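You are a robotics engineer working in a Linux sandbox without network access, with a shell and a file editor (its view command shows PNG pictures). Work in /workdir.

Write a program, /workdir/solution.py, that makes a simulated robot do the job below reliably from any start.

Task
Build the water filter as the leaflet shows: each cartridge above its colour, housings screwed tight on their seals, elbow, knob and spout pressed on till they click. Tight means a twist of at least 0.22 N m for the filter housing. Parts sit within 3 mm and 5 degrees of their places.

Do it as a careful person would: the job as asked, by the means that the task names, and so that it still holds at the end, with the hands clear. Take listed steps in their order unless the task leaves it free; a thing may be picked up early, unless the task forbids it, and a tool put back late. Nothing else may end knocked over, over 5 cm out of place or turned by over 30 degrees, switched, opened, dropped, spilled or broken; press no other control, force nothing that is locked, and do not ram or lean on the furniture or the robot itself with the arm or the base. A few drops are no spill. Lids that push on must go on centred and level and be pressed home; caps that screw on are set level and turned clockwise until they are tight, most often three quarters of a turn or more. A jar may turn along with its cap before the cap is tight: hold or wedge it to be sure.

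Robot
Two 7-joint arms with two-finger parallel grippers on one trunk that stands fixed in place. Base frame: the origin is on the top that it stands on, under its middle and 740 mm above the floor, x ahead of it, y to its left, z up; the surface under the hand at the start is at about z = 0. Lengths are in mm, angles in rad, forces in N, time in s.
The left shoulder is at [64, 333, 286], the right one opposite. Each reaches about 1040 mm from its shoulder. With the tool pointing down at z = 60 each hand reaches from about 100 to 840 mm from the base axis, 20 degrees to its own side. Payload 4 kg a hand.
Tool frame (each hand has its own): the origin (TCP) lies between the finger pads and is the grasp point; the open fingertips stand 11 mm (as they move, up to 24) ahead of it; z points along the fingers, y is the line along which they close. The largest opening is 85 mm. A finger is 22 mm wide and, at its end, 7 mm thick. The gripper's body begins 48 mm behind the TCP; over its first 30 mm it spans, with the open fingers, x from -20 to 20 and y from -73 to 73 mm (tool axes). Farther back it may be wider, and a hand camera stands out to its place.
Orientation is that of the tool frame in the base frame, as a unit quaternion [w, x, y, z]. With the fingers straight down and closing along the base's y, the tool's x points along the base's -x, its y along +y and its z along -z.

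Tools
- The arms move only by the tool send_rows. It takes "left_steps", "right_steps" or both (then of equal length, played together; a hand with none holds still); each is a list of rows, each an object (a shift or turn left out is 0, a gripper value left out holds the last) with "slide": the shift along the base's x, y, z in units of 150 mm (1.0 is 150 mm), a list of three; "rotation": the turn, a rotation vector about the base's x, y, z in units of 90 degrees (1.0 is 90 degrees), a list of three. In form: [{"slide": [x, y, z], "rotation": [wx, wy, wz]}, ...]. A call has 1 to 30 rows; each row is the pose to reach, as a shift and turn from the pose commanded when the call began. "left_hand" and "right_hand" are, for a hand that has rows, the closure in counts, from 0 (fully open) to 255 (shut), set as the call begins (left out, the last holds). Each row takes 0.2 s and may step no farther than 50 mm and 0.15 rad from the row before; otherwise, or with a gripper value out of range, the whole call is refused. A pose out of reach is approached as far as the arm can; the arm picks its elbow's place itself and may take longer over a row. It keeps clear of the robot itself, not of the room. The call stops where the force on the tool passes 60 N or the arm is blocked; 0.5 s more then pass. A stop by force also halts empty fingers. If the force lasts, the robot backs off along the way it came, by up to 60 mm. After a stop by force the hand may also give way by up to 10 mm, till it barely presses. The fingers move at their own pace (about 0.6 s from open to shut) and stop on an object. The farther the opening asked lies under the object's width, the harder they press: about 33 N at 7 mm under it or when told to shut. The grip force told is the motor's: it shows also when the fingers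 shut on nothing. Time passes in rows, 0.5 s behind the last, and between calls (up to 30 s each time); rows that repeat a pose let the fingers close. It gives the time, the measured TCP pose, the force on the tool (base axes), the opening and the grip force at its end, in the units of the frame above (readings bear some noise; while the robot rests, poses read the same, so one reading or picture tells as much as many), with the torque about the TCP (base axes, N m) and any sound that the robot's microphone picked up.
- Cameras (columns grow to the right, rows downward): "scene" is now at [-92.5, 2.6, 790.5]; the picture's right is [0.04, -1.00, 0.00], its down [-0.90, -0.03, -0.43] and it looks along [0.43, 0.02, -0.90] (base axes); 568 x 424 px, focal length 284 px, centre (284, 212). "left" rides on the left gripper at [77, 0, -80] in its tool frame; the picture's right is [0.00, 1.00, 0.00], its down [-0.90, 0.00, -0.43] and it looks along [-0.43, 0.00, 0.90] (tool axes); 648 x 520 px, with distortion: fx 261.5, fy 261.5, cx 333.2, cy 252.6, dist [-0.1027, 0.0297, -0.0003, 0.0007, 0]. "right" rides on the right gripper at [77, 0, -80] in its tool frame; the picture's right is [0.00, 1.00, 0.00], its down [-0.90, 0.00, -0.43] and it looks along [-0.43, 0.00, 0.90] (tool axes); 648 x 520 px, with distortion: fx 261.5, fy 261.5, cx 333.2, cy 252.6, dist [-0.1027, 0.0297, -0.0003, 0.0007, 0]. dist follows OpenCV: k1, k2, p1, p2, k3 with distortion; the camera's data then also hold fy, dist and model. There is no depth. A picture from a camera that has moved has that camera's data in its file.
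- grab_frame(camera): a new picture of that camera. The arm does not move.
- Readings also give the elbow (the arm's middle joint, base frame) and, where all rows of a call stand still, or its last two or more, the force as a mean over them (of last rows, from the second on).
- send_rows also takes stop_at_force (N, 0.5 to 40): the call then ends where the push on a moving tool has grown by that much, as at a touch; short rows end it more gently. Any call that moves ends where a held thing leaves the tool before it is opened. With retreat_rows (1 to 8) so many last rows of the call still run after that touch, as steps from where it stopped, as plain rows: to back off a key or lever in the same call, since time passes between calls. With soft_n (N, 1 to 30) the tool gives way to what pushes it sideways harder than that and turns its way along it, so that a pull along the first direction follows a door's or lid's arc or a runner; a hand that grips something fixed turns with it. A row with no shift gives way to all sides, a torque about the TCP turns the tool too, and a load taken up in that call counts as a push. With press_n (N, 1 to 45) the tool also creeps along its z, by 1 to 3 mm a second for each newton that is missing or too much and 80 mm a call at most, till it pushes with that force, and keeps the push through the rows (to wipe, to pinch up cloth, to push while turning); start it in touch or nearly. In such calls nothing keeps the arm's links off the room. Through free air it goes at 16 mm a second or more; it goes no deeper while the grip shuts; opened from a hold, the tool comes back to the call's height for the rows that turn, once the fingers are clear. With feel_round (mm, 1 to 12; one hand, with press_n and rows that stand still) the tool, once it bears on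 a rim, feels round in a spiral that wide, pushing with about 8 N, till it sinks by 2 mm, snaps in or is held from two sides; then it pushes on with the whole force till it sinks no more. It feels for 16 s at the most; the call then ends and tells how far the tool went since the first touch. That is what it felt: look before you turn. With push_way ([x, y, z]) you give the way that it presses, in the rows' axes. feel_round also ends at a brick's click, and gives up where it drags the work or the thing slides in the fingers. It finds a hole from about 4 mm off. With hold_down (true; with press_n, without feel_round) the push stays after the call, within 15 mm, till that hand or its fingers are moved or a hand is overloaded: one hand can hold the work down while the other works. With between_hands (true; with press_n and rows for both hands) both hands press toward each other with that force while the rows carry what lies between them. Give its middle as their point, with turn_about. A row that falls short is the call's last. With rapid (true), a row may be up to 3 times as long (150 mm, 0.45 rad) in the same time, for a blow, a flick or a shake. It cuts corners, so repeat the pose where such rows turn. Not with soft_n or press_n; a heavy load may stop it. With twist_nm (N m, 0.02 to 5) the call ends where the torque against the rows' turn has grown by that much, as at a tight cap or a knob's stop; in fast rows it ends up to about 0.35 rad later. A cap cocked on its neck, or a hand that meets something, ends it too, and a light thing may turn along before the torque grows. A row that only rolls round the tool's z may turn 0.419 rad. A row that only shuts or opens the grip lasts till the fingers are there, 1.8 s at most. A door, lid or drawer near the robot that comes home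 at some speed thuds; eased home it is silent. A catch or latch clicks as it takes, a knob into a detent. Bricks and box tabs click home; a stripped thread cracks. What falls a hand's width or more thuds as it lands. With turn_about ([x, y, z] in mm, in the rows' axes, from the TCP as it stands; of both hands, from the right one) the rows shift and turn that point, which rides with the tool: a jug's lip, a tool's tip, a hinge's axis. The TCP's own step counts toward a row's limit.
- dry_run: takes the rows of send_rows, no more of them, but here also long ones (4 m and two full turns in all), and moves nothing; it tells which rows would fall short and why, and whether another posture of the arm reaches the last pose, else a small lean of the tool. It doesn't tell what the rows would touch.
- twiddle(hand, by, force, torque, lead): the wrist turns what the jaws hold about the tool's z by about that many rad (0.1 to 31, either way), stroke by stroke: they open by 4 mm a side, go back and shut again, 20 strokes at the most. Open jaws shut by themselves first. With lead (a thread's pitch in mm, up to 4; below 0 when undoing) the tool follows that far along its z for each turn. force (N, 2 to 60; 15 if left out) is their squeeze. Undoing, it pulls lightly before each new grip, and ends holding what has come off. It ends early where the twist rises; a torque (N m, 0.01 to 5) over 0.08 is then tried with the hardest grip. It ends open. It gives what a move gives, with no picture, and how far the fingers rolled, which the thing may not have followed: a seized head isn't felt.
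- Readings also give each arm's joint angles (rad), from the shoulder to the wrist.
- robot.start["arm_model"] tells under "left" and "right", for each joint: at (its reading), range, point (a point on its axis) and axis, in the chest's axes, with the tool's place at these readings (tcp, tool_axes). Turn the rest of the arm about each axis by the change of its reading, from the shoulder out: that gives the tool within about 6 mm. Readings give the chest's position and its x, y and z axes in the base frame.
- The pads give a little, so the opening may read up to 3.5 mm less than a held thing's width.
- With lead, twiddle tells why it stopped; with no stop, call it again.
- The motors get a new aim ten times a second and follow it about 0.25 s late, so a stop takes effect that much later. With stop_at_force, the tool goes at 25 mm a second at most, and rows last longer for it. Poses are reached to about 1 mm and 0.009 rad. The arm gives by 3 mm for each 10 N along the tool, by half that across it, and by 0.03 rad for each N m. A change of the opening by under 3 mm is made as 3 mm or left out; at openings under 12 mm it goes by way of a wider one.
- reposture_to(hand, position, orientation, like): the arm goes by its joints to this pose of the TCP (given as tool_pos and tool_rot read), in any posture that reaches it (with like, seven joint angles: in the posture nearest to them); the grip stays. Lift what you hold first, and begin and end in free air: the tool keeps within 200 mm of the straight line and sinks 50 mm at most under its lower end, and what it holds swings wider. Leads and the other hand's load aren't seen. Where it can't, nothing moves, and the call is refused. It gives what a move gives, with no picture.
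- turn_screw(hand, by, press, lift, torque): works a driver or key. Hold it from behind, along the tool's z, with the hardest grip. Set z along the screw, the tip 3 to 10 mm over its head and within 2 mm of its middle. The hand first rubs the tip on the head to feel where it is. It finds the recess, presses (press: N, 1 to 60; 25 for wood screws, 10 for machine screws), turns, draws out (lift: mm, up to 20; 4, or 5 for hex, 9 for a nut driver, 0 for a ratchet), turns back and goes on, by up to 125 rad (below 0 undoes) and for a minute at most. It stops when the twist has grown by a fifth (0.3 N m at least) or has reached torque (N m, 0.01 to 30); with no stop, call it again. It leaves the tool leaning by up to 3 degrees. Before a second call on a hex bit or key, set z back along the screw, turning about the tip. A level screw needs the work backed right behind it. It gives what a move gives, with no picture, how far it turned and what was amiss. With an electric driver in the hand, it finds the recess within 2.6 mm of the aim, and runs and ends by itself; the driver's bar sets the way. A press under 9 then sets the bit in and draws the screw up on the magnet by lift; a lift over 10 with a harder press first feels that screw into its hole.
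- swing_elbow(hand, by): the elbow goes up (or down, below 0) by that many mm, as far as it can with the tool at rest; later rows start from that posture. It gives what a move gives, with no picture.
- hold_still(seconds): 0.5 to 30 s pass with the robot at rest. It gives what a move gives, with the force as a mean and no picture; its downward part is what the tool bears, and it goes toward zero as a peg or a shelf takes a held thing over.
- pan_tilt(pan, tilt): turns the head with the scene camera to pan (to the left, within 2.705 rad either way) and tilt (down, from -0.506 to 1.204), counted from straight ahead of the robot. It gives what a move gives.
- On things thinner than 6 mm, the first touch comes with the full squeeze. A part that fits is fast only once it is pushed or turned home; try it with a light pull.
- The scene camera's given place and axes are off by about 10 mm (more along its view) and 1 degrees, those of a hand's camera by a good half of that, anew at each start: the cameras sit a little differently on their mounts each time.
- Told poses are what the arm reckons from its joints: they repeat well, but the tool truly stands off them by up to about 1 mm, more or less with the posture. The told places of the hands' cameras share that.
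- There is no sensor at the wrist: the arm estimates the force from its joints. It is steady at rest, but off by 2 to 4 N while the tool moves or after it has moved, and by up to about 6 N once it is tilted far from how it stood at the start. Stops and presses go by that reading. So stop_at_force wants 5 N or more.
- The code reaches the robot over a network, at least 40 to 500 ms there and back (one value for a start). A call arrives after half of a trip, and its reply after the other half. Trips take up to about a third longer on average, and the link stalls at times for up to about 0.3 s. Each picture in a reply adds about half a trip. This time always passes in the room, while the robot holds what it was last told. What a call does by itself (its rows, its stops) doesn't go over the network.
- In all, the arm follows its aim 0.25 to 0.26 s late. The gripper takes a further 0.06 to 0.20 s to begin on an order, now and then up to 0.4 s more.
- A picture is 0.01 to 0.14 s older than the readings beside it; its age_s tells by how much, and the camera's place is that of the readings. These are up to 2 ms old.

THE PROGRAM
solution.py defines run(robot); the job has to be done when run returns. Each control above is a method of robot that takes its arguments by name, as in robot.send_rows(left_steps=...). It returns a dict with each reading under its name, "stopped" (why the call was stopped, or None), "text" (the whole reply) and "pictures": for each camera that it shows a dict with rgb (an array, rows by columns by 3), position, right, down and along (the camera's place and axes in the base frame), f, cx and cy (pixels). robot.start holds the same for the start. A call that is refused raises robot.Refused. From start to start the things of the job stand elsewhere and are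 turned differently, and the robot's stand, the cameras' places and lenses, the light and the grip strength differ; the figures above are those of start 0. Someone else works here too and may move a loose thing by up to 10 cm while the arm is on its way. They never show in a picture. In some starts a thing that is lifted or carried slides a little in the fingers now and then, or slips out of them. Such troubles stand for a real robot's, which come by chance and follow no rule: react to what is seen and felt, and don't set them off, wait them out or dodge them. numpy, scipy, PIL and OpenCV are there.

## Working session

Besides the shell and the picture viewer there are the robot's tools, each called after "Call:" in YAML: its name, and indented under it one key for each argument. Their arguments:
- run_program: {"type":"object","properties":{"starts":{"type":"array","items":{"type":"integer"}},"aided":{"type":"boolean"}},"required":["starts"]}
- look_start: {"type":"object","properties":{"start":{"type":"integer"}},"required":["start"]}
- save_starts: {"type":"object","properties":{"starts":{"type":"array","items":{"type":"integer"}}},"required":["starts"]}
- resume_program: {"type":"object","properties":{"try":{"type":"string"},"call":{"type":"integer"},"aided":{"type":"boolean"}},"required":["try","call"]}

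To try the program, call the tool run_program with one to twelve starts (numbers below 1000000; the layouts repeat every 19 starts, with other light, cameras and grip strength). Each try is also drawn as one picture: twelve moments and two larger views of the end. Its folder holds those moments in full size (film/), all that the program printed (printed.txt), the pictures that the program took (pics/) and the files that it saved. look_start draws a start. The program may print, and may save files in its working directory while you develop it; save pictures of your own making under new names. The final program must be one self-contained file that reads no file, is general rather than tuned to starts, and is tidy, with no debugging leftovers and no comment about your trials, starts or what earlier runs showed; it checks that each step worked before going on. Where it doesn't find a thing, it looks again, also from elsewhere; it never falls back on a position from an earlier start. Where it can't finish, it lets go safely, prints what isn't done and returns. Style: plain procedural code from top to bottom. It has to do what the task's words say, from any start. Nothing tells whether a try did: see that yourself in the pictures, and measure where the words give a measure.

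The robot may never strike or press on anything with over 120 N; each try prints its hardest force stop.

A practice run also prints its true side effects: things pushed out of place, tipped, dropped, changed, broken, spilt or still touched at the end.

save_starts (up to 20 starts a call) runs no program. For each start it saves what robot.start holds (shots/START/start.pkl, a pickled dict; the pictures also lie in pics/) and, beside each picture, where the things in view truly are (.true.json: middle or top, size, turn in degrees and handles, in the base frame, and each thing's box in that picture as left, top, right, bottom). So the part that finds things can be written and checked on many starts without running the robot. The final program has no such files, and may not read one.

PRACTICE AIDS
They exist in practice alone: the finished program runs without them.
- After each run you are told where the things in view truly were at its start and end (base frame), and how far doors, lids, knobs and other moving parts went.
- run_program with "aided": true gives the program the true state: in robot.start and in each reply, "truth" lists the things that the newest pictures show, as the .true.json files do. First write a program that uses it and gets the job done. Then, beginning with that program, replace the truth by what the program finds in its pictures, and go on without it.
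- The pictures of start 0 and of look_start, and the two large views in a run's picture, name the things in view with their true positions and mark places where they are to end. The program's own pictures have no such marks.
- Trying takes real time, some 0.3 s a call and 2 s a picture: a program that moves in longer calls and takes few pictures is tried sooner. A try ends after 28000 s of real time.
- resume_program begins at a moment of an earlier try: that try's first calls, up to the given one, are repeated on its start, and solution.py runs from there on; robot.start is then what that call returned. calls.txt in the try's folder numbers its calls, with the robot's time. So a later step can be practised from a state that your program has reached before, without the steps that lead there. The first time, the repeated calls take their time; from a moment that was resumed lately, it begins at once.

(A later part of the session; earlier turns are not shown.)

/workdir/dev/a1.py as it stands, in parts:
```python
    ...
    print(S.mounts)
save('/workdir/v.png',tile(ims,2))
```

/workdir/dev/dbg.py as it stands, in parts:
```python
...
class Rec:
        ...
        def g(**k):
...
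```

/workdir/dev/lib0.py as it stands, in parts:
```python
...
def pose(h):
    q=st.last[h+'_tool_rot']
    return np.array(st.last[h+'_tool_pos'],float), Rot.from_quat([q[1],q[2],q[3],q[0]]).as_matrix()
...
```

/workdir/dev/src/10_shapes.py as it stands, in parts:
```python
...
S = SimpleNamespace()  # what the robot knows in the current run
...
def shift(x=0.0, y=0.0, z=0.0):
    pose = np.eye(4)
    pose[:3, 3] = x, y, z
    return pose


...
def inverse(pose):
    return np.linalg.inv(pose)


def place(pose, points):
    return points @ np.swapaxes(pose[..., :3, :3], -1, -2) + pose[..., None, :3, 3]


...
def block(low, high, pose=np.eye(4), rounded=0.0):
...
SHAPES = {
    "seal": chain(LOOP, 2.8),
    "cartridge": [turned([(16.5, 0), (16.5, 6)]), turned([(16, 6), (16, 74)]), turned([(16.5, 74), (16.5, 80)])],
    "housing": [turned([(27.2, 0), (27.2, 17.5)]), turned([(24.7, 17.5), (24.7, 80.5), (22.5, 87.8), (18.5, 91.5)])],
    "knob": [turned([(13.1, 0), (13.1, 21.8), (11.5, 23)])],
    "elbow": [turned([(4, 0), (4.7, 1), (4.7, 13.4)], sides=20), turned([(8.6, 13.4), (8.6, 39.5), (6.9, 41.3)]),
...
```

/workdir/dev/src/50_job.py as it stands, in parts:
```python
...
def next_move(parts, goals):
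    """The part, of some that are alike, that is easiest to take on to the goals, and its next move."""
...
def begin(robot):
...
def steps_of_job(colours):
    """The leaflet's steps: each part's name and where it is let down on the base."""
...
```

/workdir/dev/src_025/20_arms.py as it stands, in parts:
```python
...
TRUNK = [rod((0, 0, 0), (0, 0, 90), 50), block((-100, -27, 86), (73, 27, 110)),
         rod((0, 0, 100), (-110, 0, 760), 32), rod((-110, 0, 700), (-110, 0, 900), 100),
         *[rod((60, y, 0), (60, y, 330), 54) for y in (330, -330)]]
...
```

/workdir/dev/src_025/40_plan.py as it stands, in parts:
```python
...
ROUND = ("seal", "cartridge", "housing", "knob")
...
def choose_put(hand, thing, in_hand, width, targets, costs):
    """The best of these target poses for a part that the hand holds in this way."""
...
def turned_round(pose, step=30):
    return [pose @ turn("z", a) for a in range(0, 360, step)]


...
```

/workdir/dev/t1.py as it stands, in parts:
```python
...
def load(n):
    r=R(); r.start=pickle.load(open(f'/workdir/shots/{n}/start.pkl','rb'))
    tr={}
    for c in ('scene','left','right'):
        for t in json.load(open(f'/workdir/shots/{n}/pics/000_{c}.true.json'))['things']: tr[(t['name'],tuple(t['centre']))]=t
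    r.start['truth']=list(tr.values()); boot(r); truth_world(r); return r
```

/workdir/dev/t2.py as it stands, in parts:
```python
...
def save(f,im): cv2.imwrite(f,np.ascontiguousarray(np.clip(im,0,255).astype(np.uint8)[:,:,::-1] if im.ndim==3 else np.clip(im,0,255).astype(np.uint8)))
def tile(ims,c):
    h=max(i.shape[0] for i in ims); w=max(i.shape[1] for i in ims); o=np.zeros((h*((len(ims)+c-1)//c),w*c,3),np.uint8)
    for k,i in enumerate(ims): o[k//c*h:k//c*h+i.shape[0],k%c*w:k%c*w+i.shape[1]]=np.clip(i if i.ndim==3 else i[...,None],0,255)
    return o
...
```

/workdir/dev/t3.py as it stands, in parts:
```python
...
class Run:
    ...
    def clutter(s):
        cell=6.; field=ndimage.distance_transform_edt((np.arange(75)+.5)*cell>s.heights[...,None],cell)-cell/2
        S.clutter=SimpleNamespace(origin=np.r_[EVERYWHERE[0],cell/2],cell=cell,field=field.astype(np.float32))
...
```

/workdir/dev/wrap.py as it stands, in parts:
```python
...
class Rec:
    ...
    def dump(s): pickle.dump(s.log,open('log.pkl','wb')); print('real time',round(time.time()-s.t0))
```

Call:
run_program:
  starts: [29,30,31,32,33,34,35,36,37,3]
  aided: true

```text
start 29: the program ran to its end; ended at 148 s after 44 calls; force stops 0; side effects: none; picture: runs/027_start29/film.png
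truly, at the start (base frame, mm): housing seal middle [195.0, 295.0, 19.0], turned -90.0 degrees; sediment cartridge middle [113.0, -3.0, 40.0], turned -119.0 degrees; housing seal middle [195.0, 210.0, 19.0], turned -90.0 degrees; carbon cartridge middle [72.0, -132.0, 40.0], turned -10.0 degrees; housing seal middle [195.0, 125.0, 19.0], turned -90.0 degrees; mineral cartridge middle [252.0, 11.0, 40.0], turned -89.0 degrees; filter housing middle [262.0, 431.0, 26.0], turned -93.0 degrees; filter housing middle [405.0, 548.0, 26.0], turned -110.0 degrees; filter housing middle [119.0, 465.0, 26.0], turned 51.0 degrees; inlet elbow middle [217.0, 592.0, 8.0], turned 94.0 degrees; valve knob middle [75.0, 198.0, 12.0], turned -154.0 degrees; swivel spout middle [306.0, -25.0, 9.0], turned -142.0 degrees; filter leaflet middle [496.0, 166.0, 133.0], turned -91.0 degrees; tap cover middle [350.0, -185.0, 19.0], turned -90.0 degrees; filter base middle [315.0, 210.0, 25.0], turned -90.0 degrees; knurled clamp ring middle [270.0, -190.0, 12.0], turned -90.0 degrees
truly, at the end (base frame, mm): housing seal middle [195.0, 295.0, 19.0], turned -90.0 degrees; sediment cartridge middle [113.0, -3.0, 40.0], turned -119.0 degrees; housing seal middle [195.0, 210.0, 19.0], turned -90.0 degrees; carbon cartridge middle [72.0, -132.0, 40.0], turned -10.0 degrees; housing seal middle [195.0, 125.0, 19.0], turned -90.0 degrees; mineral cartridge middle [252.0, 11.0, 40.0], turned -89.0 degrees; filter housing middle [262.0, 431.0, 26.0], turned -93.0 degrees; filter housing middle [405.0, 548.0, 26.0], turned -110.0 degrees; filter housing middle [119.0, 465.0, 26.0], turned 51.0 degrees; inlet elbow middle [217.0, 592.0, 8.0], turned 94.0 degrees; valve knob middle [75.0,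 198.0, 12.0], turned -154.0 degrees; swivel spout middle [306.0, -25.0, 9.0], turned -142.0 degrees
Not done: seal, seal, seal, white cartridge, black cartridge, orange cartridge, housing, housing, housing, knob, elbow, spout
real 361 cpu 66

start 30: the program ran to its end; ended at 169 s after 43 calls; force stops 0; side effects: none; picture: runs/027_start30/film.png
truly, at the start (base frame, mm): housing seal middle [249.0, 166.0, 19.0], turned -93.0 degrees; sediment cartridge middle [447.0, -5.0, 40.0], turned -99.0 degrees; housing seal middle [245.0, 81.0, 19.0], turned -93.0 degrees; carbon cartridge middle [475.0, 163.0, 40.0], turned 100.0 degrees; housing seal middle [241.0, -4.0, 19.0], turned -93.0 degrees; mineral cartridge middle [332.0, -108.0, 40.0], turned 110.0 degrees; filter housing middle [238.0, 408.0, 26.0], turned 103.0 degrees; filter housing middle [444.0, 356.0, 26.0], turned -93.0 degrees; filter housing middle [413.0, 468.0, 26.0], turned -15.0 degrees; inlet elbow middle [144.0, 17.0, 8.0], turned 135.0 degrees; valve knob middle [194.0, -148.0, 12.0], turned -132.0 degrees; swivel spout middle [299.0, -188.0, 9.0], turned 98.0 degrees; filter base middle [365.0, 110.0, 25.0], turned -90.0 degrees; seal board middle [245.0, 81.0, 12.0], turned -93.0 degrees; filter leaflet middle [621.0, 121.0, 133.0], turned -90.0 degrees; tap cover middle [400.0, -285.0, 19.0], turned -90.0 degrees
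truly, at the end (base frame, mm): housing seal middle [249.0, 166.0, 19.0], turned -93.0 degrees; sediment cartridge middle [447.0, -5.0, 40.0], turned -99.0 degrees; housing seal middle [245.0, 81.0, 19.0], turned -93.0 degrees; carbon cartridge middle [475.0, 163.0, 40.0], turned 100.0 degrees; housing seal middle [241.0, -4.0, 19.0], turned -93.0 degrees; mineral cartridge middle [332.0, -108.0, 40.0], turned 110.0 degrees; filter housing middle [238.0, 408.0, 26.0], turned 103.0 degrees; filter housing middle [444.0, 356.0, 26.0], turned -93.0 degrees; filter housing middle [413.0, 468.0, 26.0], turned -15.0 degrees; inlet elbow middle [144.0, 17.0, 8.0], turned 135.0 degrees; valve knob middle [194.0, -148.0, 12.0], turned -132.0 degrees; swivel spout middle [299.0, -188.0, 9.0], turned 98.0 degrees
Not done: seal, seal, seal, white cartridge, black cartridge, orange cartridge, housing, housing, housing, knob, elbow, spout
real 357 cpu 65

start 31: the program ran to its end; ended at 139 s after 42 calls; force stops 0; side effects: none; picture: runs/027_start31/film.png
truly, at the start (base frame, mm): housing seal middle [259.0, 341.0, 19.0], turned -97.0 degrees; sediment cartridge middle [231.0, -17.0, 40.0], turned -178.0 degrees; housing seal middle [249.0, 257.0, 19.0], turned -97.0 degrees; carbon cartridge middle [58.0, 140.0, 40.0], turned 47.0 degrees; housing seal middle [238.0, 172.0, 19.0], turned -97.0 degrees; mineral cartridge middle [468.0, 354.0, 40.0], turned -8.0 degrees; filter housing middle [337.0, 494.0, 26.0], turned 5.0 degrees; filter housing middle [140.0, 494.0, 26.0], turned 20.0 degrees; filter housing middle [459.0, 435.0, 26.0], turned -23.0 degrees; inlet elbow middle [473.0, 514.0, 8.0], turned 41.0 degrees; valve knob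 middle [146.0, 278.0, 12.0], turned -61.0 degrees; swivel spout middle [448.0, 43.0, 9.0], turned 21.0 degrees; tap cover middle [400.0, -135.0, 19.0], turned -90.0 degrees; filter base middle [365.0, 260.0, 25.0], turned -90.0 degrees; knurled clamp ring middle [320.0, -140.0, 12.0], turned -90.0 degrees; new tap cartridge middle [243.0, -145.0, 37.0], turned -90.0 degrees
truly, at the end (base frame, mm): housing seal middle [259.0, 341.0, 19.0], turned -97.0 degrees; sediment cartridge middle [231.0, -17.0, 40.0], turned -178.0 degrees; housing seal middle [249.0, 257.0, 19.0], turned -97.0 degrees; carbon cartridge middle [58.0, 140.0, 40.0], turned 47.0 degrees; housing seal middle [238.0, 172.0, 19.0], turned -97.0 degrees; mineral cartridge middle [468.0, 354.0, 40.0], turned -8.0 degrees; filter housing middle [337.0, 494.0, 26.0], turned 5.0 degrees; filter housing middle [140.0, 494.0, 26.0], turned 20.0 degrees; filter housing middle [459.0, 435.0, 26.0], turned -23.0 degrees; inlet elbow middle [473.0, 514.0, 8.0], turned 41.0 degrees; valve knob middle [146.0, 278.0, 12.0], turned -61.0 degrees; swivel spout middle [448.0, 43.0, 9.0], turned 21.0 degrees
Not done: seal, seal, seal, white cartridge, black cartridge, orange cartridge, housing, housing, housing, knob, elbow, spout
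real 349 cpu 64

start 32: the program ran to its end; ended at 178 s after 46 calls; force stops 0; side effects: none; picture: runs/027_start32/film.png
truly, at the start (base frame, mm): housing seal middle [206.0, 182.0, 19.0], turned -89.0 degrees; sediment cartridge middle [273.0, -163.0, 40.0], turned 15.0 degrees; housing seal middle [208.0, 97.0, 19.0], turned -89.0 degrees; carbon cartridge middle [36.0, -102.0, 40.0], turned 139.0 degrees; housing seal middle [209.0, 12.0, 19.0], turned -89.0 degrees; mineral cartridge middle [98.0, -10.0, 40.0], turned -78.0 degrees; filter housing middle [274.0, 348.0, 26.0], turned -154.0 degrees; filter housing middle [232.0, 450.0, 26.0], turned -19.0 degrees; filter housing middle [512.0, 392.0, 26.0], turned 164.0 degrees; inlet elbow middle [334.0, 493.0, 8.0], turned 110.0 degrees; valve knob middle [132.0, -144.0, 12.0], turned 168.0 degrees; swivel spout middle [383.0, 28.0, 9.0], turned 77.0 degrees; filter leaflet middle [567.0, 96.0, 133.0], turned -87.0 degrees; filter base middle [315.0, 110.0, 25.0], turned -90.0 degrees; seal board middle [208.0, 97.0, 12.0], turned -89.0 degrees
truly, at the end (base frame, mm): housing seal middle [206.0, 182.0, 19.0], turned -89.0 degrees; sediment cartridge middle [273.0, -163.0, 40.0], turned 15.0 degrees; housing seal middle [208.0, 97.0, 19.0], turned -89.0 degrees; carbon cartridge middle [36.0, -102.0, 40.0], turned 139.0 degrees; housing seal middle [209.0, 12.0, 19.0], turned -89.0 degrees; mineral cartridge middle [98.0, -10.0, 40.0], turned -78.0 degrees; filter housing middle [274.0, 348.0, 26.0], turned -154.0 degrees; filter housing middle [232.0, 450.0, 26.0], turned -19.0 degrees; filter housing middle [512.0, 392.0, 26.0], turned 164.0 degrees; inlet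 elbow middle [334.0, 493.0, 8.0], turned 110.0 degrees; valve knob middle [132.0, -144.0, 12.0], turned 168.0 degrees; swivel spout middle [383.0, 28.0, 9.0], turned 77.0 degrees
Not done: seal, seal, seal, white cartridge, black cartridge, orange cartridge, housing, housing, housing, knob, elbow, spout
real 357 cpu 61

start 33: the program ran to its end; ended at 148 s after 45 calls; force stops 0; side effects: none; picture: runs/027_start33/film.png
truly, at the start (base frame, mm): housing seal middle [247.0, 341.0, 19.0], turned -89.0 degrees; sediment cartridge middle [442.0, 113.0, 40.0], turned 0.0 degrees; housing seal middle [248.0, 256.0, 19.0], turned -89.0 degrees; carbon cartridge middle [341.0, -9.0, 40.0], turned 151.0 degrees; housing seal middle [249.0, 171.0, 19.0], turned -89.0 degrees; mineral cartridge middle [456.0, 42.0, 40.0], turned 47.0 degrees; filter housing middle [324.0, 599.0, 26.0], turned -70.0 degrees; filter housing middle [265.0, 490.0, 26.0], turned 171.0 degrees; inlet elbow middle [161.0, 253.0, 8.0], turned 153.0 degrees; valve knob middle [332.0, -82.0, 12.0], turned -156.0 degrees; swivel spout middle [140.0, 98.0, 9.0], turned 75.0 degrees; tap cover middle [400.0, -135.0, 19.0], turned -90.0 degrees; filter base middle [365.0, 260.0, 25.0], turned -90.0 degrees; knurled clamp ring middle [320.0, -140.0, 12.0], turned -90.0 degrees; new tap cartridge middle [243.0, -145.0, 37.0], turned -90.0 degrees; seal board middle [248.0, 256.0, 12.0], turned -89.0 degrees
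truly, at the end (base frame, mm): housing seal middle [247.0, 341.0, 19.0], turned -89.0 degrees; sediment cartridge middle [442.0, 113.0, 40.0], turned 0.0 degrees; housing seal middle [248.0, 256.0, 19.0], turned -89.0 degrees; carbon cartridge middle [341.0, -9.0, 40.0], turned 151.0 degrees; housing seal middle [249.0, 171.0, 19.0], turned -89.0 degrees; mineral cartridge middle [456.0, 42.0, 40.0], turned 47.0 degrees; filter housing middle [324.0, 599.0, 26.0], turned -70.0 degrees; filter housing middle [143.0, 477.0, 26.0], turned -151.0 degrees; filter housing middle [265.0, 490.0, 26.0], turned 171.0 degrees; inlet elbow middle [161.0, 253.0, 8.0], turned 153.0 degrees; valve knob middle [332.0, -82.0, 12.0], turned -156.0 degrees; swivel spout middle [140.0, 98.0, 9.0], turned 75.0 degrees
Not done: seal, seal, seal, white cartridge, black cartridge, orange cartridge, housing, housing, housing, knob, elbow, spout
real 348 cpu 64

start 34: the program ran to its end; ended at 178 s after 45 calls; force stops 0; side effects: none; picture: runs/027_start34/film.png
truly, at the start (base frame, mm): housing seal middle [250.0, 130.0, 19.0], turned -92.0 degrees; sediment cartridge middle [451.0, -48.0, 40.0], turned 28.0 degrees; housing seal middle [247.0, 45.0, 19.0], turned -92.0 degrees; carbon cartridge middle [134.0, 93.0, 40.0], turned -75.0 degrees; housing seal middle [243.0, -40.0, 19.0], turned -92.0 degrees; mineral cartridge middle [134.0, -197.0, 40.0], turned 151.0 degrees; filter housing middle [402.0, 305.0, 26.0], turned -33.0 degrees; filter housing middle [363.0, 454.0, 26.0], turned -29.0 degrees; filter housing middle [313.0, 328.0, 26.0], turned -155.0 degrees; inlet elbow middle [208.0, 370.0, 8.0], turned 78.0 degrees; valve knob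 middle [401.0, -226.0, 12.0], turned 145.0 degrees; swivel spout middle [173.0, -18.0, 9.0], turned -135.0 degrees; filter base middle [365.0, 60.0, 25.0], turned -90.0 degrees; filter leaflet middle [595.0, 68.0, 133.0], turned -91.0 degrees; seal board middle [247.0, 45.0, 12.0], turned -92.0 degrees
truly, at the end (base frame, mm): housing seal middle [250.0, 130.0, 19.0], turned -92.0 degrees; sediment cartridge middle [451.0, -48.0, 40.0], turned 28.0 degrees; housing seal middle [247.0, 45.0, 19.0], turned -92.0 degrees; carbon cartridge middle [134.0, 93.0, 40.0], turned -75.0 degrees; housing seal middle [243.0, -40.0, 19.0], turned -92.0 degrees; mineral cartridge middle [134.0, -197.0, 40.0], turned 151.0 degrees; filter housing middle [402.0, 305.0, 26.0], turned -33.0 degrees; filter housing middle [363.0, 454.0, 26.0], turned -29.0 degrees; filter housing middle [313.0, 328.0, 26.0], turned -155.0 degrees; inlet elbow middle [208.0, 370.0, 8.0], turned 78.0 degrees; valve knob middle [401.0, -226.0, 12.0], turned 145.0 degrees; swivel spout middle [173.0, -18.0, 9.0], turned -135.0 degrees
Not done: seal, seal, seal, white cartridge, black cartridge, orange cartridge, housing, housing, housing, knob, elbow, spout
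real 370 cpu 65

start 35: the program ran to its end; ended at 139 s after 44 calls; force stops 0; side effects: none; picture: runs/027_start35/film.png
truly, at the start (base frame, mm): housing seal middle [251.0, 425.0, 19.0], turned -86.0 degrees; sediment cartridge middle [162.0, 334.0, 40.0], turned -50.0 degrees; housing seal middle [258.0, 340.0, 19.0], turned -86.0 degrees; carbon cartridge middle [301.0, 129.0, 40.0], turned 108.0 degrees; housing seal middle [264.0, 256.0, 19.0], turned -86.0 degrees; mineral cartridge middle [132.0, -38.0, 40.0], turned -131.0 degrees; filter housing middle [304.0, 665.0, 26.0], turned 106.0 degrees; filter housing middle [187.0, 701.0, 26.0], turned 85.0 degrees; filter housing middle [102.0, 538.0, 26.0], turned 83.0 degrees; inlet elbow middle [461.0, 424.0, 8.0], turned 178.0 degrees; valve knob middle [442.0, 63.0, 12.0], turned -48.0 degrees; swivel spout middle [367.0, 28.0, 9.0], turned -35.0 degrees; tap cover middle [428.0, -46.0, 19.0], turned -89.0 degrees; knurled clamp ring middle [348.0, -53.0, 12.0], turned -89.0 degrees; tap handle middle [450.0, -145.0, 13.0], turned -90.0 degrees; tap leaflet middle [609.0, -150.0, 133.0], turned -90.0 degrees
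truly, at the end (base frame, mm): housing seal middle [251.0, 425.0, 19.0], turned -86.0 degrees; sediment cartridge middle [162.0, 334.0, 40.0], turned -50.0 degrees; housing seal middle [258.0, 340.0, 19.0], turned -86.0 degrees; carbon cartridge middle [301.0, 129.0, 40.0], turned 108.0 degrees; housing seal middle [264.0, 256.0, 19.0], turned -86.0 degrees; mineral cartridge middle [132.0, -38.0, 40.0], turned -131.0 degrees; filter housing middle [304.0, 665.0, 26.0], turned 106.0 degrees; inlet elbow middle [461.0, 424.0, 8.0], turned 178.0 degrees; valve knob middle [442.0, 63.0, 12.0], turned -48.0 degrees; swivel spout middle [367.0, 28.0, 9.0], turned -35.0 degrees
Not done: seal, seal, seal, white cartridge, black cartridge, orange cartridge, housing, housing, housing, knob, elbow, spout
real 355 cpu 64

start 36: the program ran to its end; ended at 158 s after 44 calls; force stops 0; side effects: none; picture: runs/027_start36/film.png
truly, at the start (base frame, mm): housing seal middle [255.0, 376.0, 19.0], turned -96.0 degrees; sediment cartridge middle [458.0, 156.0, 40.0], turned -88.0 degrees; housing seal middle [245.0, 291.0, 19.0], turned -96.0 degrees; carbon cartridge middle [465.0, 93.0, 40.0], turned -129.0 degrees; housing seal middle [236.0, 207.0, 19.0], turned -96.0 degrees; mineral cartridge middle [432.0, 26.0, 40.0], turned 34.0 degrees; filter housing middle [413.0, 601.0, 26.0], turned 47.0 degrees; filter housing middle [433.0, 474.0, 26.0], turned -60.0 degrees; inlet elbow middle [476.0, 275.0, 8.0], turned 86.0 degrees; valve knob middle [390.0, -45.0, 12.0], turned 7.0 degrees; swivel spout middle [230.0, 119.0, 12.0], turned -48.0 degrees; tap cover middle [400.0, -135.0, 19.0], turned -90.0 degrees; knurled clamp ring middle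 [320.0, -140.0, 12.0], turned -90.0 degrees; new tap cartridge middle [243.0, -145.0, 37.0], turned -90.0 degrees; filter base middle [365.0, 260.0, 25.0], turned -90.0 degrees; filter leaflet middle [611.0, 259.0, 133.0], turned -90.0 degrees
truly, at the end (base frame, mm): housing seal middle [255.0, 376.0, 19.0], turned -96.0 degrees; sediment cartridge middle [458.0, 156.0, 40.0], turned -88.0 degrees; housing seal middle [245.0, 291.0, 19.0], turned -96.0 degrees; carbon cartridge middle [465.0, 93.0, 40.0], turned -129.0 degrees; housing seal middle [236.0, 207.0, 19.0], turned -96.0 degrees; mineral cartridge middle [432.0, 26.0, 40.0], turned 34.0 degrees; filter housing middle [413.0, 601.0, 26.0], turned 47.0 degrees; filter housing middle [111.0, 476.0, 26.0], turned 72.0 degrees; filter housing middle [433.0, 474.0, 26.0], turned -60.0 degrees; inlet elbow middle [476.0, 275.0, 8.0], turned 86.0 degrees; valve knob middle [390.0, -45.0, 12.0], turned 7.0 degrees; swivel spout middle [230.0, 119.0, 12.0], turned -48.0 degrees
Not done: seal, seal, seal, white cartridge, black cartridge, orange cartridge, housing, housing, housing, knob, elbow, spout
real 332 cpu 64

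start 37: the program ran to its end; ended at 177 s after 50 calls; force stops 0; side effects: none; picture: runs/027_start37/film.png
truly, at the start (base frame, mm): housing seal middle [202.0, 162.0, 19.0], turned -90.0 degrees; sediment cartridge middle [99.0, -147.0, 40.0], turned 115.0 degrees; housing seal middle [201.0, 77.0, 19.0], turned -90.0 degrees; carbon cartridge middle [200.0, -160.0, 40.0], turned 154.0 degrees; housing seal middle [201.0, -8.0, 19.0], turned -90.0 degrees; mineral cartridge middle [406.0, -167.0, 40.0], turned -88.0 degrees; filter housing middle [415.0, -32.0, 26.0], turned 5.0 degrees; filter housing middle [321.0, 355.0, 26.0], turned 92.0 degrees; filter housing middle [412.0, 126.0, 26.0], turned -161.0 degrees; inlet elbow middle [110.0, 165.0, 8.0], turned -88.0 degrees; valve knob middle [395.0, -281.0, 12.0], turned -112.0 degrees; swivel spout middle [16.0, -134.0, 9.0], turned -28.0 degrees; filter leaflet middle [559.0, 10.0, 133.0], turned -90.0 degrees; filter base middle [315.0, 10.0, 25.0], turned -90.0 degrees; tap cover middle [350.0, -385.0, 19.0], turned -90.0 degrees; knurled clamp ring middle [270.0, -390.0, 12.0], turned -90.0 degrees
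truly, at the end (base frame, mm): housing seal middle [202.0, 162.0, 19.0], turned -90.0 degrees; sediment cartridge middle [99.0, -147.0, 40.0], turned 115.0 degrees; housing seal middle [201.0, 77.0, 19.0], turned -90.0 degrees; carbon cartridge middle [200.0, -160.0, 40.0], turned 154.0 degrees; housing seal middle [201.0, -8.0, 19.0], turned -90.0 degrees; mineral cartridge middle [406.0, -167.0, 40.0], turned -88.0 degrees; filter housing middle [415.0, -32.0, 26.0], turned 5.0 degrees; filter housing middle [321.0, 355.0, 26.0], turned 92.0 degrees; filter housing middle [412.0, 126.0, 26.0], turned -161.0 degrees; inlet elbow middle [110.0, 165.0, 8.0], turned -88.0 degrees; valve knob middle [395.0, -281.0, 12.0], turned -112.0 degrees; swivel spout middle [16.0, -134.0, 9.0], turned -28.0 degrees
Not done: seal, seal, seal, white cartridge, black cartridge, orange cartridge, housing, housing, housing, knob, elbow, spout
real 354 cpu 63

start 3: the program ran to its end; ended at 155 s after 46 calls; force stops 0; side effects: none; picture: runs/027_start3/film.png
truly, at the start (base frame, mm): housing seal middle [263.0, 391.0, 19.0], turned -90.0 degrees; sediment cartridge middle [451.0, 277.0, 40.0], turned -165.0 degrees; housing seal middle [264.0, 306.0, 19.0], turned -90.0 degrees; carbon cartridge middle [180.0, 290.0, 40.0], turned 166.0 degrees; housing seal middle [264.0, 221.0, 19.0], turned -90.0 degrees; mineral cartridge middle [405.0, 102.0, 40.0], turned -176.0 degrees; filter housing middle [69.0, 552.0, 26.0], turned -115.0 degrees; filter housing middle [237.0, 627.0, 26.0], turned 101.0 degrees; filter housing middle [446.0, 635.0, 26.0], turned -72.0 degrees; inlet elbow middle [448.0, 347.0, 8.0], turned 104.0 degrees; swivel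 spout middle [224.0, 79.0, 9.0], turned 47.0 degrees; tap cover middle [400.0, -35.0, 19.0], turned -90.0 degrees; knurled clamp ring middle [320.0, -40.0, 12.0], turned -90.0 degrees; new tap cartridge middle [243.0, -45.0, 37.0], turned -90.0 degrees; tap handle middle [450.0, -145.0, 13.0], turned -90.0 degrees; slip washer middle [240.0, -110.0, 3.0], turned -90.0 degrees
truly, at the end (base frame, mm): housing seal middle [263.0, 391.0, 19.0], turned -90.0 degrees; sediment cartridge middle [451.0, 277.0, 40.0], turned -165.0 degrees; housing seal middle [264.0, 306.0, 19.0], turned -90.0 degrees; carbon cartridge middle [180.0, 290.0, 40.0], turned 166.0 degrees; housing seal middle [264.0, 221.0, 19.0], turned -90.0 degrees; mineral cartridge middle [405.0, 102.0, 40.0], turned -176.0 degrees; filter housing middle [69.0, 552.0, 26.0], turned -115.0 degrees; filter housing middle [237.0, 627.0, 26.0], turned 101.0 degrees; filter housing middle [446.0, 635.0, 26.0], turned -72.0 degrees; inlet elbow middle [448.0, 347.0, 8.0], turned 104.0 degrees; valve knob middle [136.0, 441.0, 12.0], turned -13.0 degrees; swivel spout middle [224.0, 79.0, 9.0], turned 47.0 degrees
Not done: seal, seal, seal, white cartridge, black cartridge, orange cartridge, housing, housing, housing, knob, elbow, spout
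real 348 cpu 64
```

```bash
cd /workdir/runs; for d in 027_*; do echo "== $d $(grep -c found $d/dbg.txt) $(grep bars $d/dbg.txt | cut -c18-)"; grep found $d/dbg.txt | awk '{e=-1; for(i=1;i<=NF;i++) if($i=="err"){split($(i+1),d,","); e=sqrt(d[1]^2+d[2]^2+d[3]^2)}; if(e>1.8||e<0) print}' | cut -c18-150; done
cd ../dev; cat > a3.py <<'E'
# offline job on a surveyed world
exec(open('t3.py').read())
def wload(k):
    f=f'worlds/{k}.pkl'
    if not os.path.exists(f):
        d=sorted(g for g in glob.glob('/workdir/runs/027_start*') if int(g.split('start')[1])%19==k)[0]
        n=pickle.load(open(d+'/notes.pkl','rb')); L=pickle.load(open(d+'/log.pkl','rb')); rd={}
        for l in L:
            if l['out']: rd.update({a:b for a,b in l['out'].items() if a!='pictures'})
        pickle.dump(dict(world=[x for x in n['notes'] if x['text']=='found'][-1]['world'],heights=n['heights'],wall=n['wall'],base_place=n['base_place'],read=rd,start=L[0]['out']),open(f,'wb'))
    w=pickle.load(open(f,'rb')); r=R(); r.start=w['start']; begin(r); S.read=dict(w['read']); S.wall=w['wall']; S.base_place=w['base_place']
    for t,(a,b,p) in zip(S.things,w['world']): t.pose=p
    r.heights=w['heights']; Run.clutter(r); S.heights=w['heights']; x=S.base_place[0]; S.furniture=[block((x+380,-900,0),(1200,900,1200))]
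def offline(k,verbose=False):
    wload(k); out=[]; T=0
    for name,pl in steps_of_job(['white','black','orange']):
        parts=[p for p in S.things if p.name==name and p.seat is None]
        goals=lambda: turned_round(S.base.pose@pl) if parts[0].kind in ROUND else [S.base.pose@pl]
        s=name[:5]+':'; t0=time.process_time()
        for _ in range(6):
            try: part,m=next_move(parts,goals)
            except Setback as e: s+='FAIL'; part=parts[0]; break
            put=choose_put(m.pick.hand,part,inverse(m.pick.grip.tool),m.pick.grip.width,m.targets,m.costs)
            s+=f'{m.pick.hand[0]}{m.pick.grip.tilt}({m.cost:.0f})'; S.read[m.pick.hand+'_joint angles']=put.joints
            if m.last: break
            part.pose=put.target
        part.pose=S.base.pose@pl@shift(z={'seal':-16.7,'housing':-6}.get(part.kind,0)); part.seat=pl; dt=time.process_time()-t0
        out.append(s+(f'[{dt:.0f}s]' if dt>8 else ''))
    print(k,' '.join(out),flush=True)
if __name__=='__main__':
    for k in sys.argv[1:]: offline(int(k))
E
(python a3.py 0 1 2 3 4 5 6 7 8 9 & python a3.py 10 11 12 13 14 15 16 17 18; wait) | sort -n
```

```text
== 027_start29 14 bars [-0.07 -0.69 -0.44] [0.08 0.02 0.63] [1. 1. 1.]
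found spout 0.00 at 305.1,-24.7,11.9 tilt 90.9 yaw -63.7 | err -0.9,0.3,2.9 true tilt 94 yaw -142.0
== 027_start3 14 bars [-0.3  -0.85 -0.58] [0.11 0.02 0.39] [1. 1. 1.]
== 027_start30 14 bars [-0.26 -1.14 -0.67] [0.1  0.05 0.82] [1. 1. 1.]
== 027_start31 14 bars [-0.3  -0.72 -0.57] [0.11 0.08 0.44] [1. 1. 1.]
found spout 0.00 at 447.8,43.0,11.3 tilt 93.3 yaw 100.8 | err -0.2,0.0,2.3 true tilt 94 yaw 21.0
== 027_start32 14 bars [-0.41 -1.22 -0.82] [0.1  0.03 0.67] [1. 1. 1.]
== 027_start33 14 bars [-0.23 -0.84 -0.62] [0.08 0.07 0.57] [1. 1. 1.]
== 027_start34 14 bars [-0.37 -1.29 -0.83] [0.11 0.02 0.78] [1. 1. 1.]
== 027_start35 14 bars [-0.24 -0.83 -0.56] [0.1  0.03 0.35] [1. 1. 1.]
== 027_start36 14 bars [-0.27 -0.77 -0.6 ] [0.09 0.06 0.48] [1. 1. 1.]
found knob 0.00 at 389.6,-46.7,11.5 tilt 0.0 yaw -1.9 | err -0.4,-1.7,-0.5 true tilt 0 yaw 7.0
found spout 0.00 at 229.2,118.2,9.1 tilt 94.5 yaw 97.9 | err -0.8,-0.8,-2.9 true tilt 96 yaw -48.0
== 027_start37 14 bars [-0.32 -1.08 -0.71] [0.11 0.06 0.67] [1. 1. 1.]
found spout 0.00 at 16.1,-133.5,11.7 tilt 92.5 yaw 51.5 | err 0.1,0.5,2.7 true tilt 94 yaw -28.0
Still running in the background as job /tmp/bash_jobs.1000/c9f674263189 (pid 5179).
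```

```bash
tail -19 /tmp/bash_jobs.1000/c9f674263189/stdout; cat /tmp/bash_jobs.1000/c9f674263189/stderr | tail
```

```text
0 seal:r0(4) seal:r0(4) seal:l0(4) white:r0(1) black:r20(2) orang:l0(1) housi:r75(15)l0(1) housi:r90(18)r35(10)l0(1)[19s] housi:l90(19)r45(9)l0(1)[19s] knob:l0(2) elbow:r45(13)l0(2) spout:r75(14)r45(5)[27s]
1 seal:r0(4) seal:l0(4) seal:l0(4) white:l20(2) black:l0(1) orang:l20(2) housi:r90(19)r35(11)l0(2)[17s] housi:r60(10)l0(1) housi:r75(12)r0(2) knob:l20(2) elbow:FAIL[26s] spout:FAIL[71s]
2 seal:r0(4) seal:r0(4) seal:l0(4) white:l20(1) black:r0(1) orang:l0(1) housi:l75(14)l0(2) housi:r60(9)l0(1) housi:FAIL[16s] knob:l0(1) elbow:r90(21)l45(13)r0(2)[19s] spout:r60(8)
3 seal:r0(11)r0(11)l0(3)[21s] seal:l0(3) seal:FAIL white:l20(3) black:r20(2) orang:r0(1) housi:l75(20)l90(18)l45(11)l0(1)[53s] housi:r60(10)l0(1) housi:FAIL[21s] knob:FAIL[28s] elbow:FAIL[23s] spout:l45(4)
4 seal:r0(4) seal:r0(3) seal:l0(4) white:l20(1) black:l0(1) orang:l0(1) housi:l60(9)r0(1)[27s] housi:l35(9)l0(1)[22s] housi:FAIL[19s] knob:l20(2) elbow:l45(10)r0(2) spout:FAIL[32s]
5 seal:r0(4) seal:r0(3) seal:r0(3) white:l20(2) black:l0(1) orang:l0(1) housi:l45(9)l0(1) housi:r75(11)l0(2) housi:r45(9)l0(1) knob:l0(1) elbow:l90(21)l90(21)r45(12)l0(3)[32s] spout:FAIL[25s]
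6 seal:r0(4) seal:r0(4) seal:r0(4) white:r20(2) black:r20(1) orang:r0(1) housi:l75(15)r0(1) housi:l90(18)r60(9)l0(1)[16s] housi:l75(18)r45(8)l0(1)[19s] knob:l0(1) elbow:l90(19)l45(12)r0(2)[16s] spout:FAIL[40s]
7 seal:r0(4) seal:r0(4) seal:l0(4) white:r0(1) black:l20(2) orang:r0(2) housi:r75(18)r60(9)l0(1)[26s] housi:r60(8)l0(1) housi:r35(9)r0(1) knob:l0(1) elbow:l45(14)l0(2) spout:r45(5)
8 seal:r0(4) seal:r0(3) seal:r0(3) white:r0(1) black:l0(2) orang:l20(1) housi:r90(20)l45(10)r0(1)[25s] housi:l45(9)r0(1) housi:l75(17)r45(9)l0(1)[19s] knob:l0(1) elbow:r65(21)r45(12)l0(2)[23s] spout:l75(14)r45(5)[18s]
9 seal:r0(4) seal:r0(4) seal:r0(3) white:l0(2) black:l0(1) orang:l20(1) housi:r75(10)l0(1) housi:r60(12)l0(1) housi:l60(11)r0(2) knob:r0(1) elbow:FAIL[16s] spout:r45(5)
10 seal:r0(4) seal:r0(4) seal:r0(4) white:r20(2) black:l0(3) orang:r0(1) housi:r60(12)r0(2) housi:l60(16)l0(4) housi:r45(9)l0(1) knob:r20(2) elbow:FAIL[12s] spout:l45(7)
11 seal:r0(4) seal:r0(4) seal:r0(4) white:r0(1) black:r0(1) orang:r0(1) housi:r35(10)r0(1)[31s] housi:l60(9)r0(1)[25s] housi:FAIL[26s] knob:l0(2) elbow:r45(12)l0(3) spout:r45(5)
12 seal:r0(12)r0(11)r0(11)l0(4)[10s] seal:r0(2) seal:r0(2) white:l0(2) black:r0(1) orang:l20(2) housi:l60(12)l0(2)[33s] housi:l45(9)l0(1)[34s] housi:FAIL[27s] knob:r20(2) elbow:FAIL[24s] spout:l90(14)l45(5)[17s]
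13 seal:r0(4) seal:r0(4) seal:r0(3) white:r20(2) black:l20(2) orang:l20(2) housi:r35(13)r0(1) housi:l75(11)l0(2) housi:l45(9)l0(1) knob:l0(1) elbow:FAIL[17s] spout:FAIL[45s]
14 seal:r0(12)r0(11)r0(11)l0(4)[12s] seal:r0(3) seal:r0(2) white:l0(2) black:r0(1) orang:r0(1) housi:l45(10)l0(2)[44s] housi:l90(21)r60(10)l0(2)[64s] housi:FAIL[33s] knob:r20(2) elbow:FAIL[26s] spout:r45(7)
15 seal:r0(4) seal:r0(3) seal:r0(4) white:r20(1) black:r0(1) orang:l0(2) housi:l90(18)r45(9)r0(1)[20s] housi:l60(9)r0(1) housi:l60(10)r0(1) knob:r0(2) elbow:l45(12)r0(2) spout:l75(17)r45(6)[17s]
16 seal:r0(11)r0(11)l0(3)[16s] seal:l0(3) seal:FAIL[8s] white:r40(2) black:l20(2) orang:l0(2) housi:l90(18)l60(12)l0(2)[18s] housi:r60(10)l0(2) housi:l90(18)r45(9)l0(1)[23s] knob:r20(2) elbow:FAIL spout:r60(12)r45(4)[17s]
17 seal:r0(13)r0(11)r0(11)l0(4)[9s] seal:r0(2) seal:r0(2) white:r20(2) black:r20(2) orang:r0(1) housi:l75(17)l0(3) housi:l90(18)r45(9)l0(1)[21s] housi:l60(12)l0(1) knob:r0(1) elbow:FAIL spout:r60(14)r45(4)[28s]
18 seal:r0(4) seal:r0(4) seal:r0(4) white:l0(2) black:l0(2) orang:l20(2) housi:l90(19)r45(10)l0(1)[59s] housi:r90(21)r75(10)l0(1)[56s] housi:FAIL[21s] knob:l0(3) elbow:r45(12)r0(2) spout:l90(16)r45(7)[23s]
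```

```bash
cd /workdir/dev; cat > a4.py <<'E'
exec(open('a3.py').read().split("if __name__")[0])
def topview(sc=0.55):
    H=S.heights; W=int(1250*sc); Hh=int(800*sc); y0=S.base_place[1]+520
    im=np.full((Hh,W,3),235,np.uint8)
    P=lambda p: np.stack([(y0-p[...,1])*sc,(700-p[...,0])*sc],-1)
    r,c=np.mgrid[:Hh,:W]; x=700-r/sc; y=y0-c/sc
    h=ndimage.map_coordinates(H,[(x+100)/6,(y+800)/6],order=0); im[h>0]=np.stack([np.clip(200-h,40,200)]*3,-1)[h>0]; im[y>S.wall]=(90,60,60)
    col={'base':(255,255,255),'board':(190,140,90),'housing':(80,140,255),'cartridge':(200,120,0),'knob':(220,0,0),'elbow':(0,0,200),'seal':(0,0,0),'spout':(0,160,160)}
    for pc in TRUNK[:2]+TRUNK[4:]: cv2.fillConvexPoly(im,cv2.convexHull(P(pc.points).astype(np.int32)),(160,0,160))
    for t in S.things:
        if t.pose is None: continue
        for i,pc in enumerate(SHAPES[t.kind]):
            hl=cv2.convexHull(P(place(t.pose,pc.points)).astype(np.int32)); cv2.fillConvexPoly(im,hl,(0,0,150) if t.kind=='housing' and i==0 else (0,200,0) if t.kind=='elbow' and i==0 else col[t.kind])
            if t.kind in('base','board'): cv2.polylines(im,[hl],True,(0,0,0))
    return im
if __name__=='__main__':
    ims=[]
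    for k in sys.argv[1:]:
        wload(int(k)); im=topview()[:, :560].copy(); cv2.putText(im,k,(40,30),0,1,(255,0,0),2); ims.append(im)
    save('/workdir/v.png',tile(ims,3))
E
python a4.py 1 2 3 4 5 6 9 10 11
```

```text
(no output)
```

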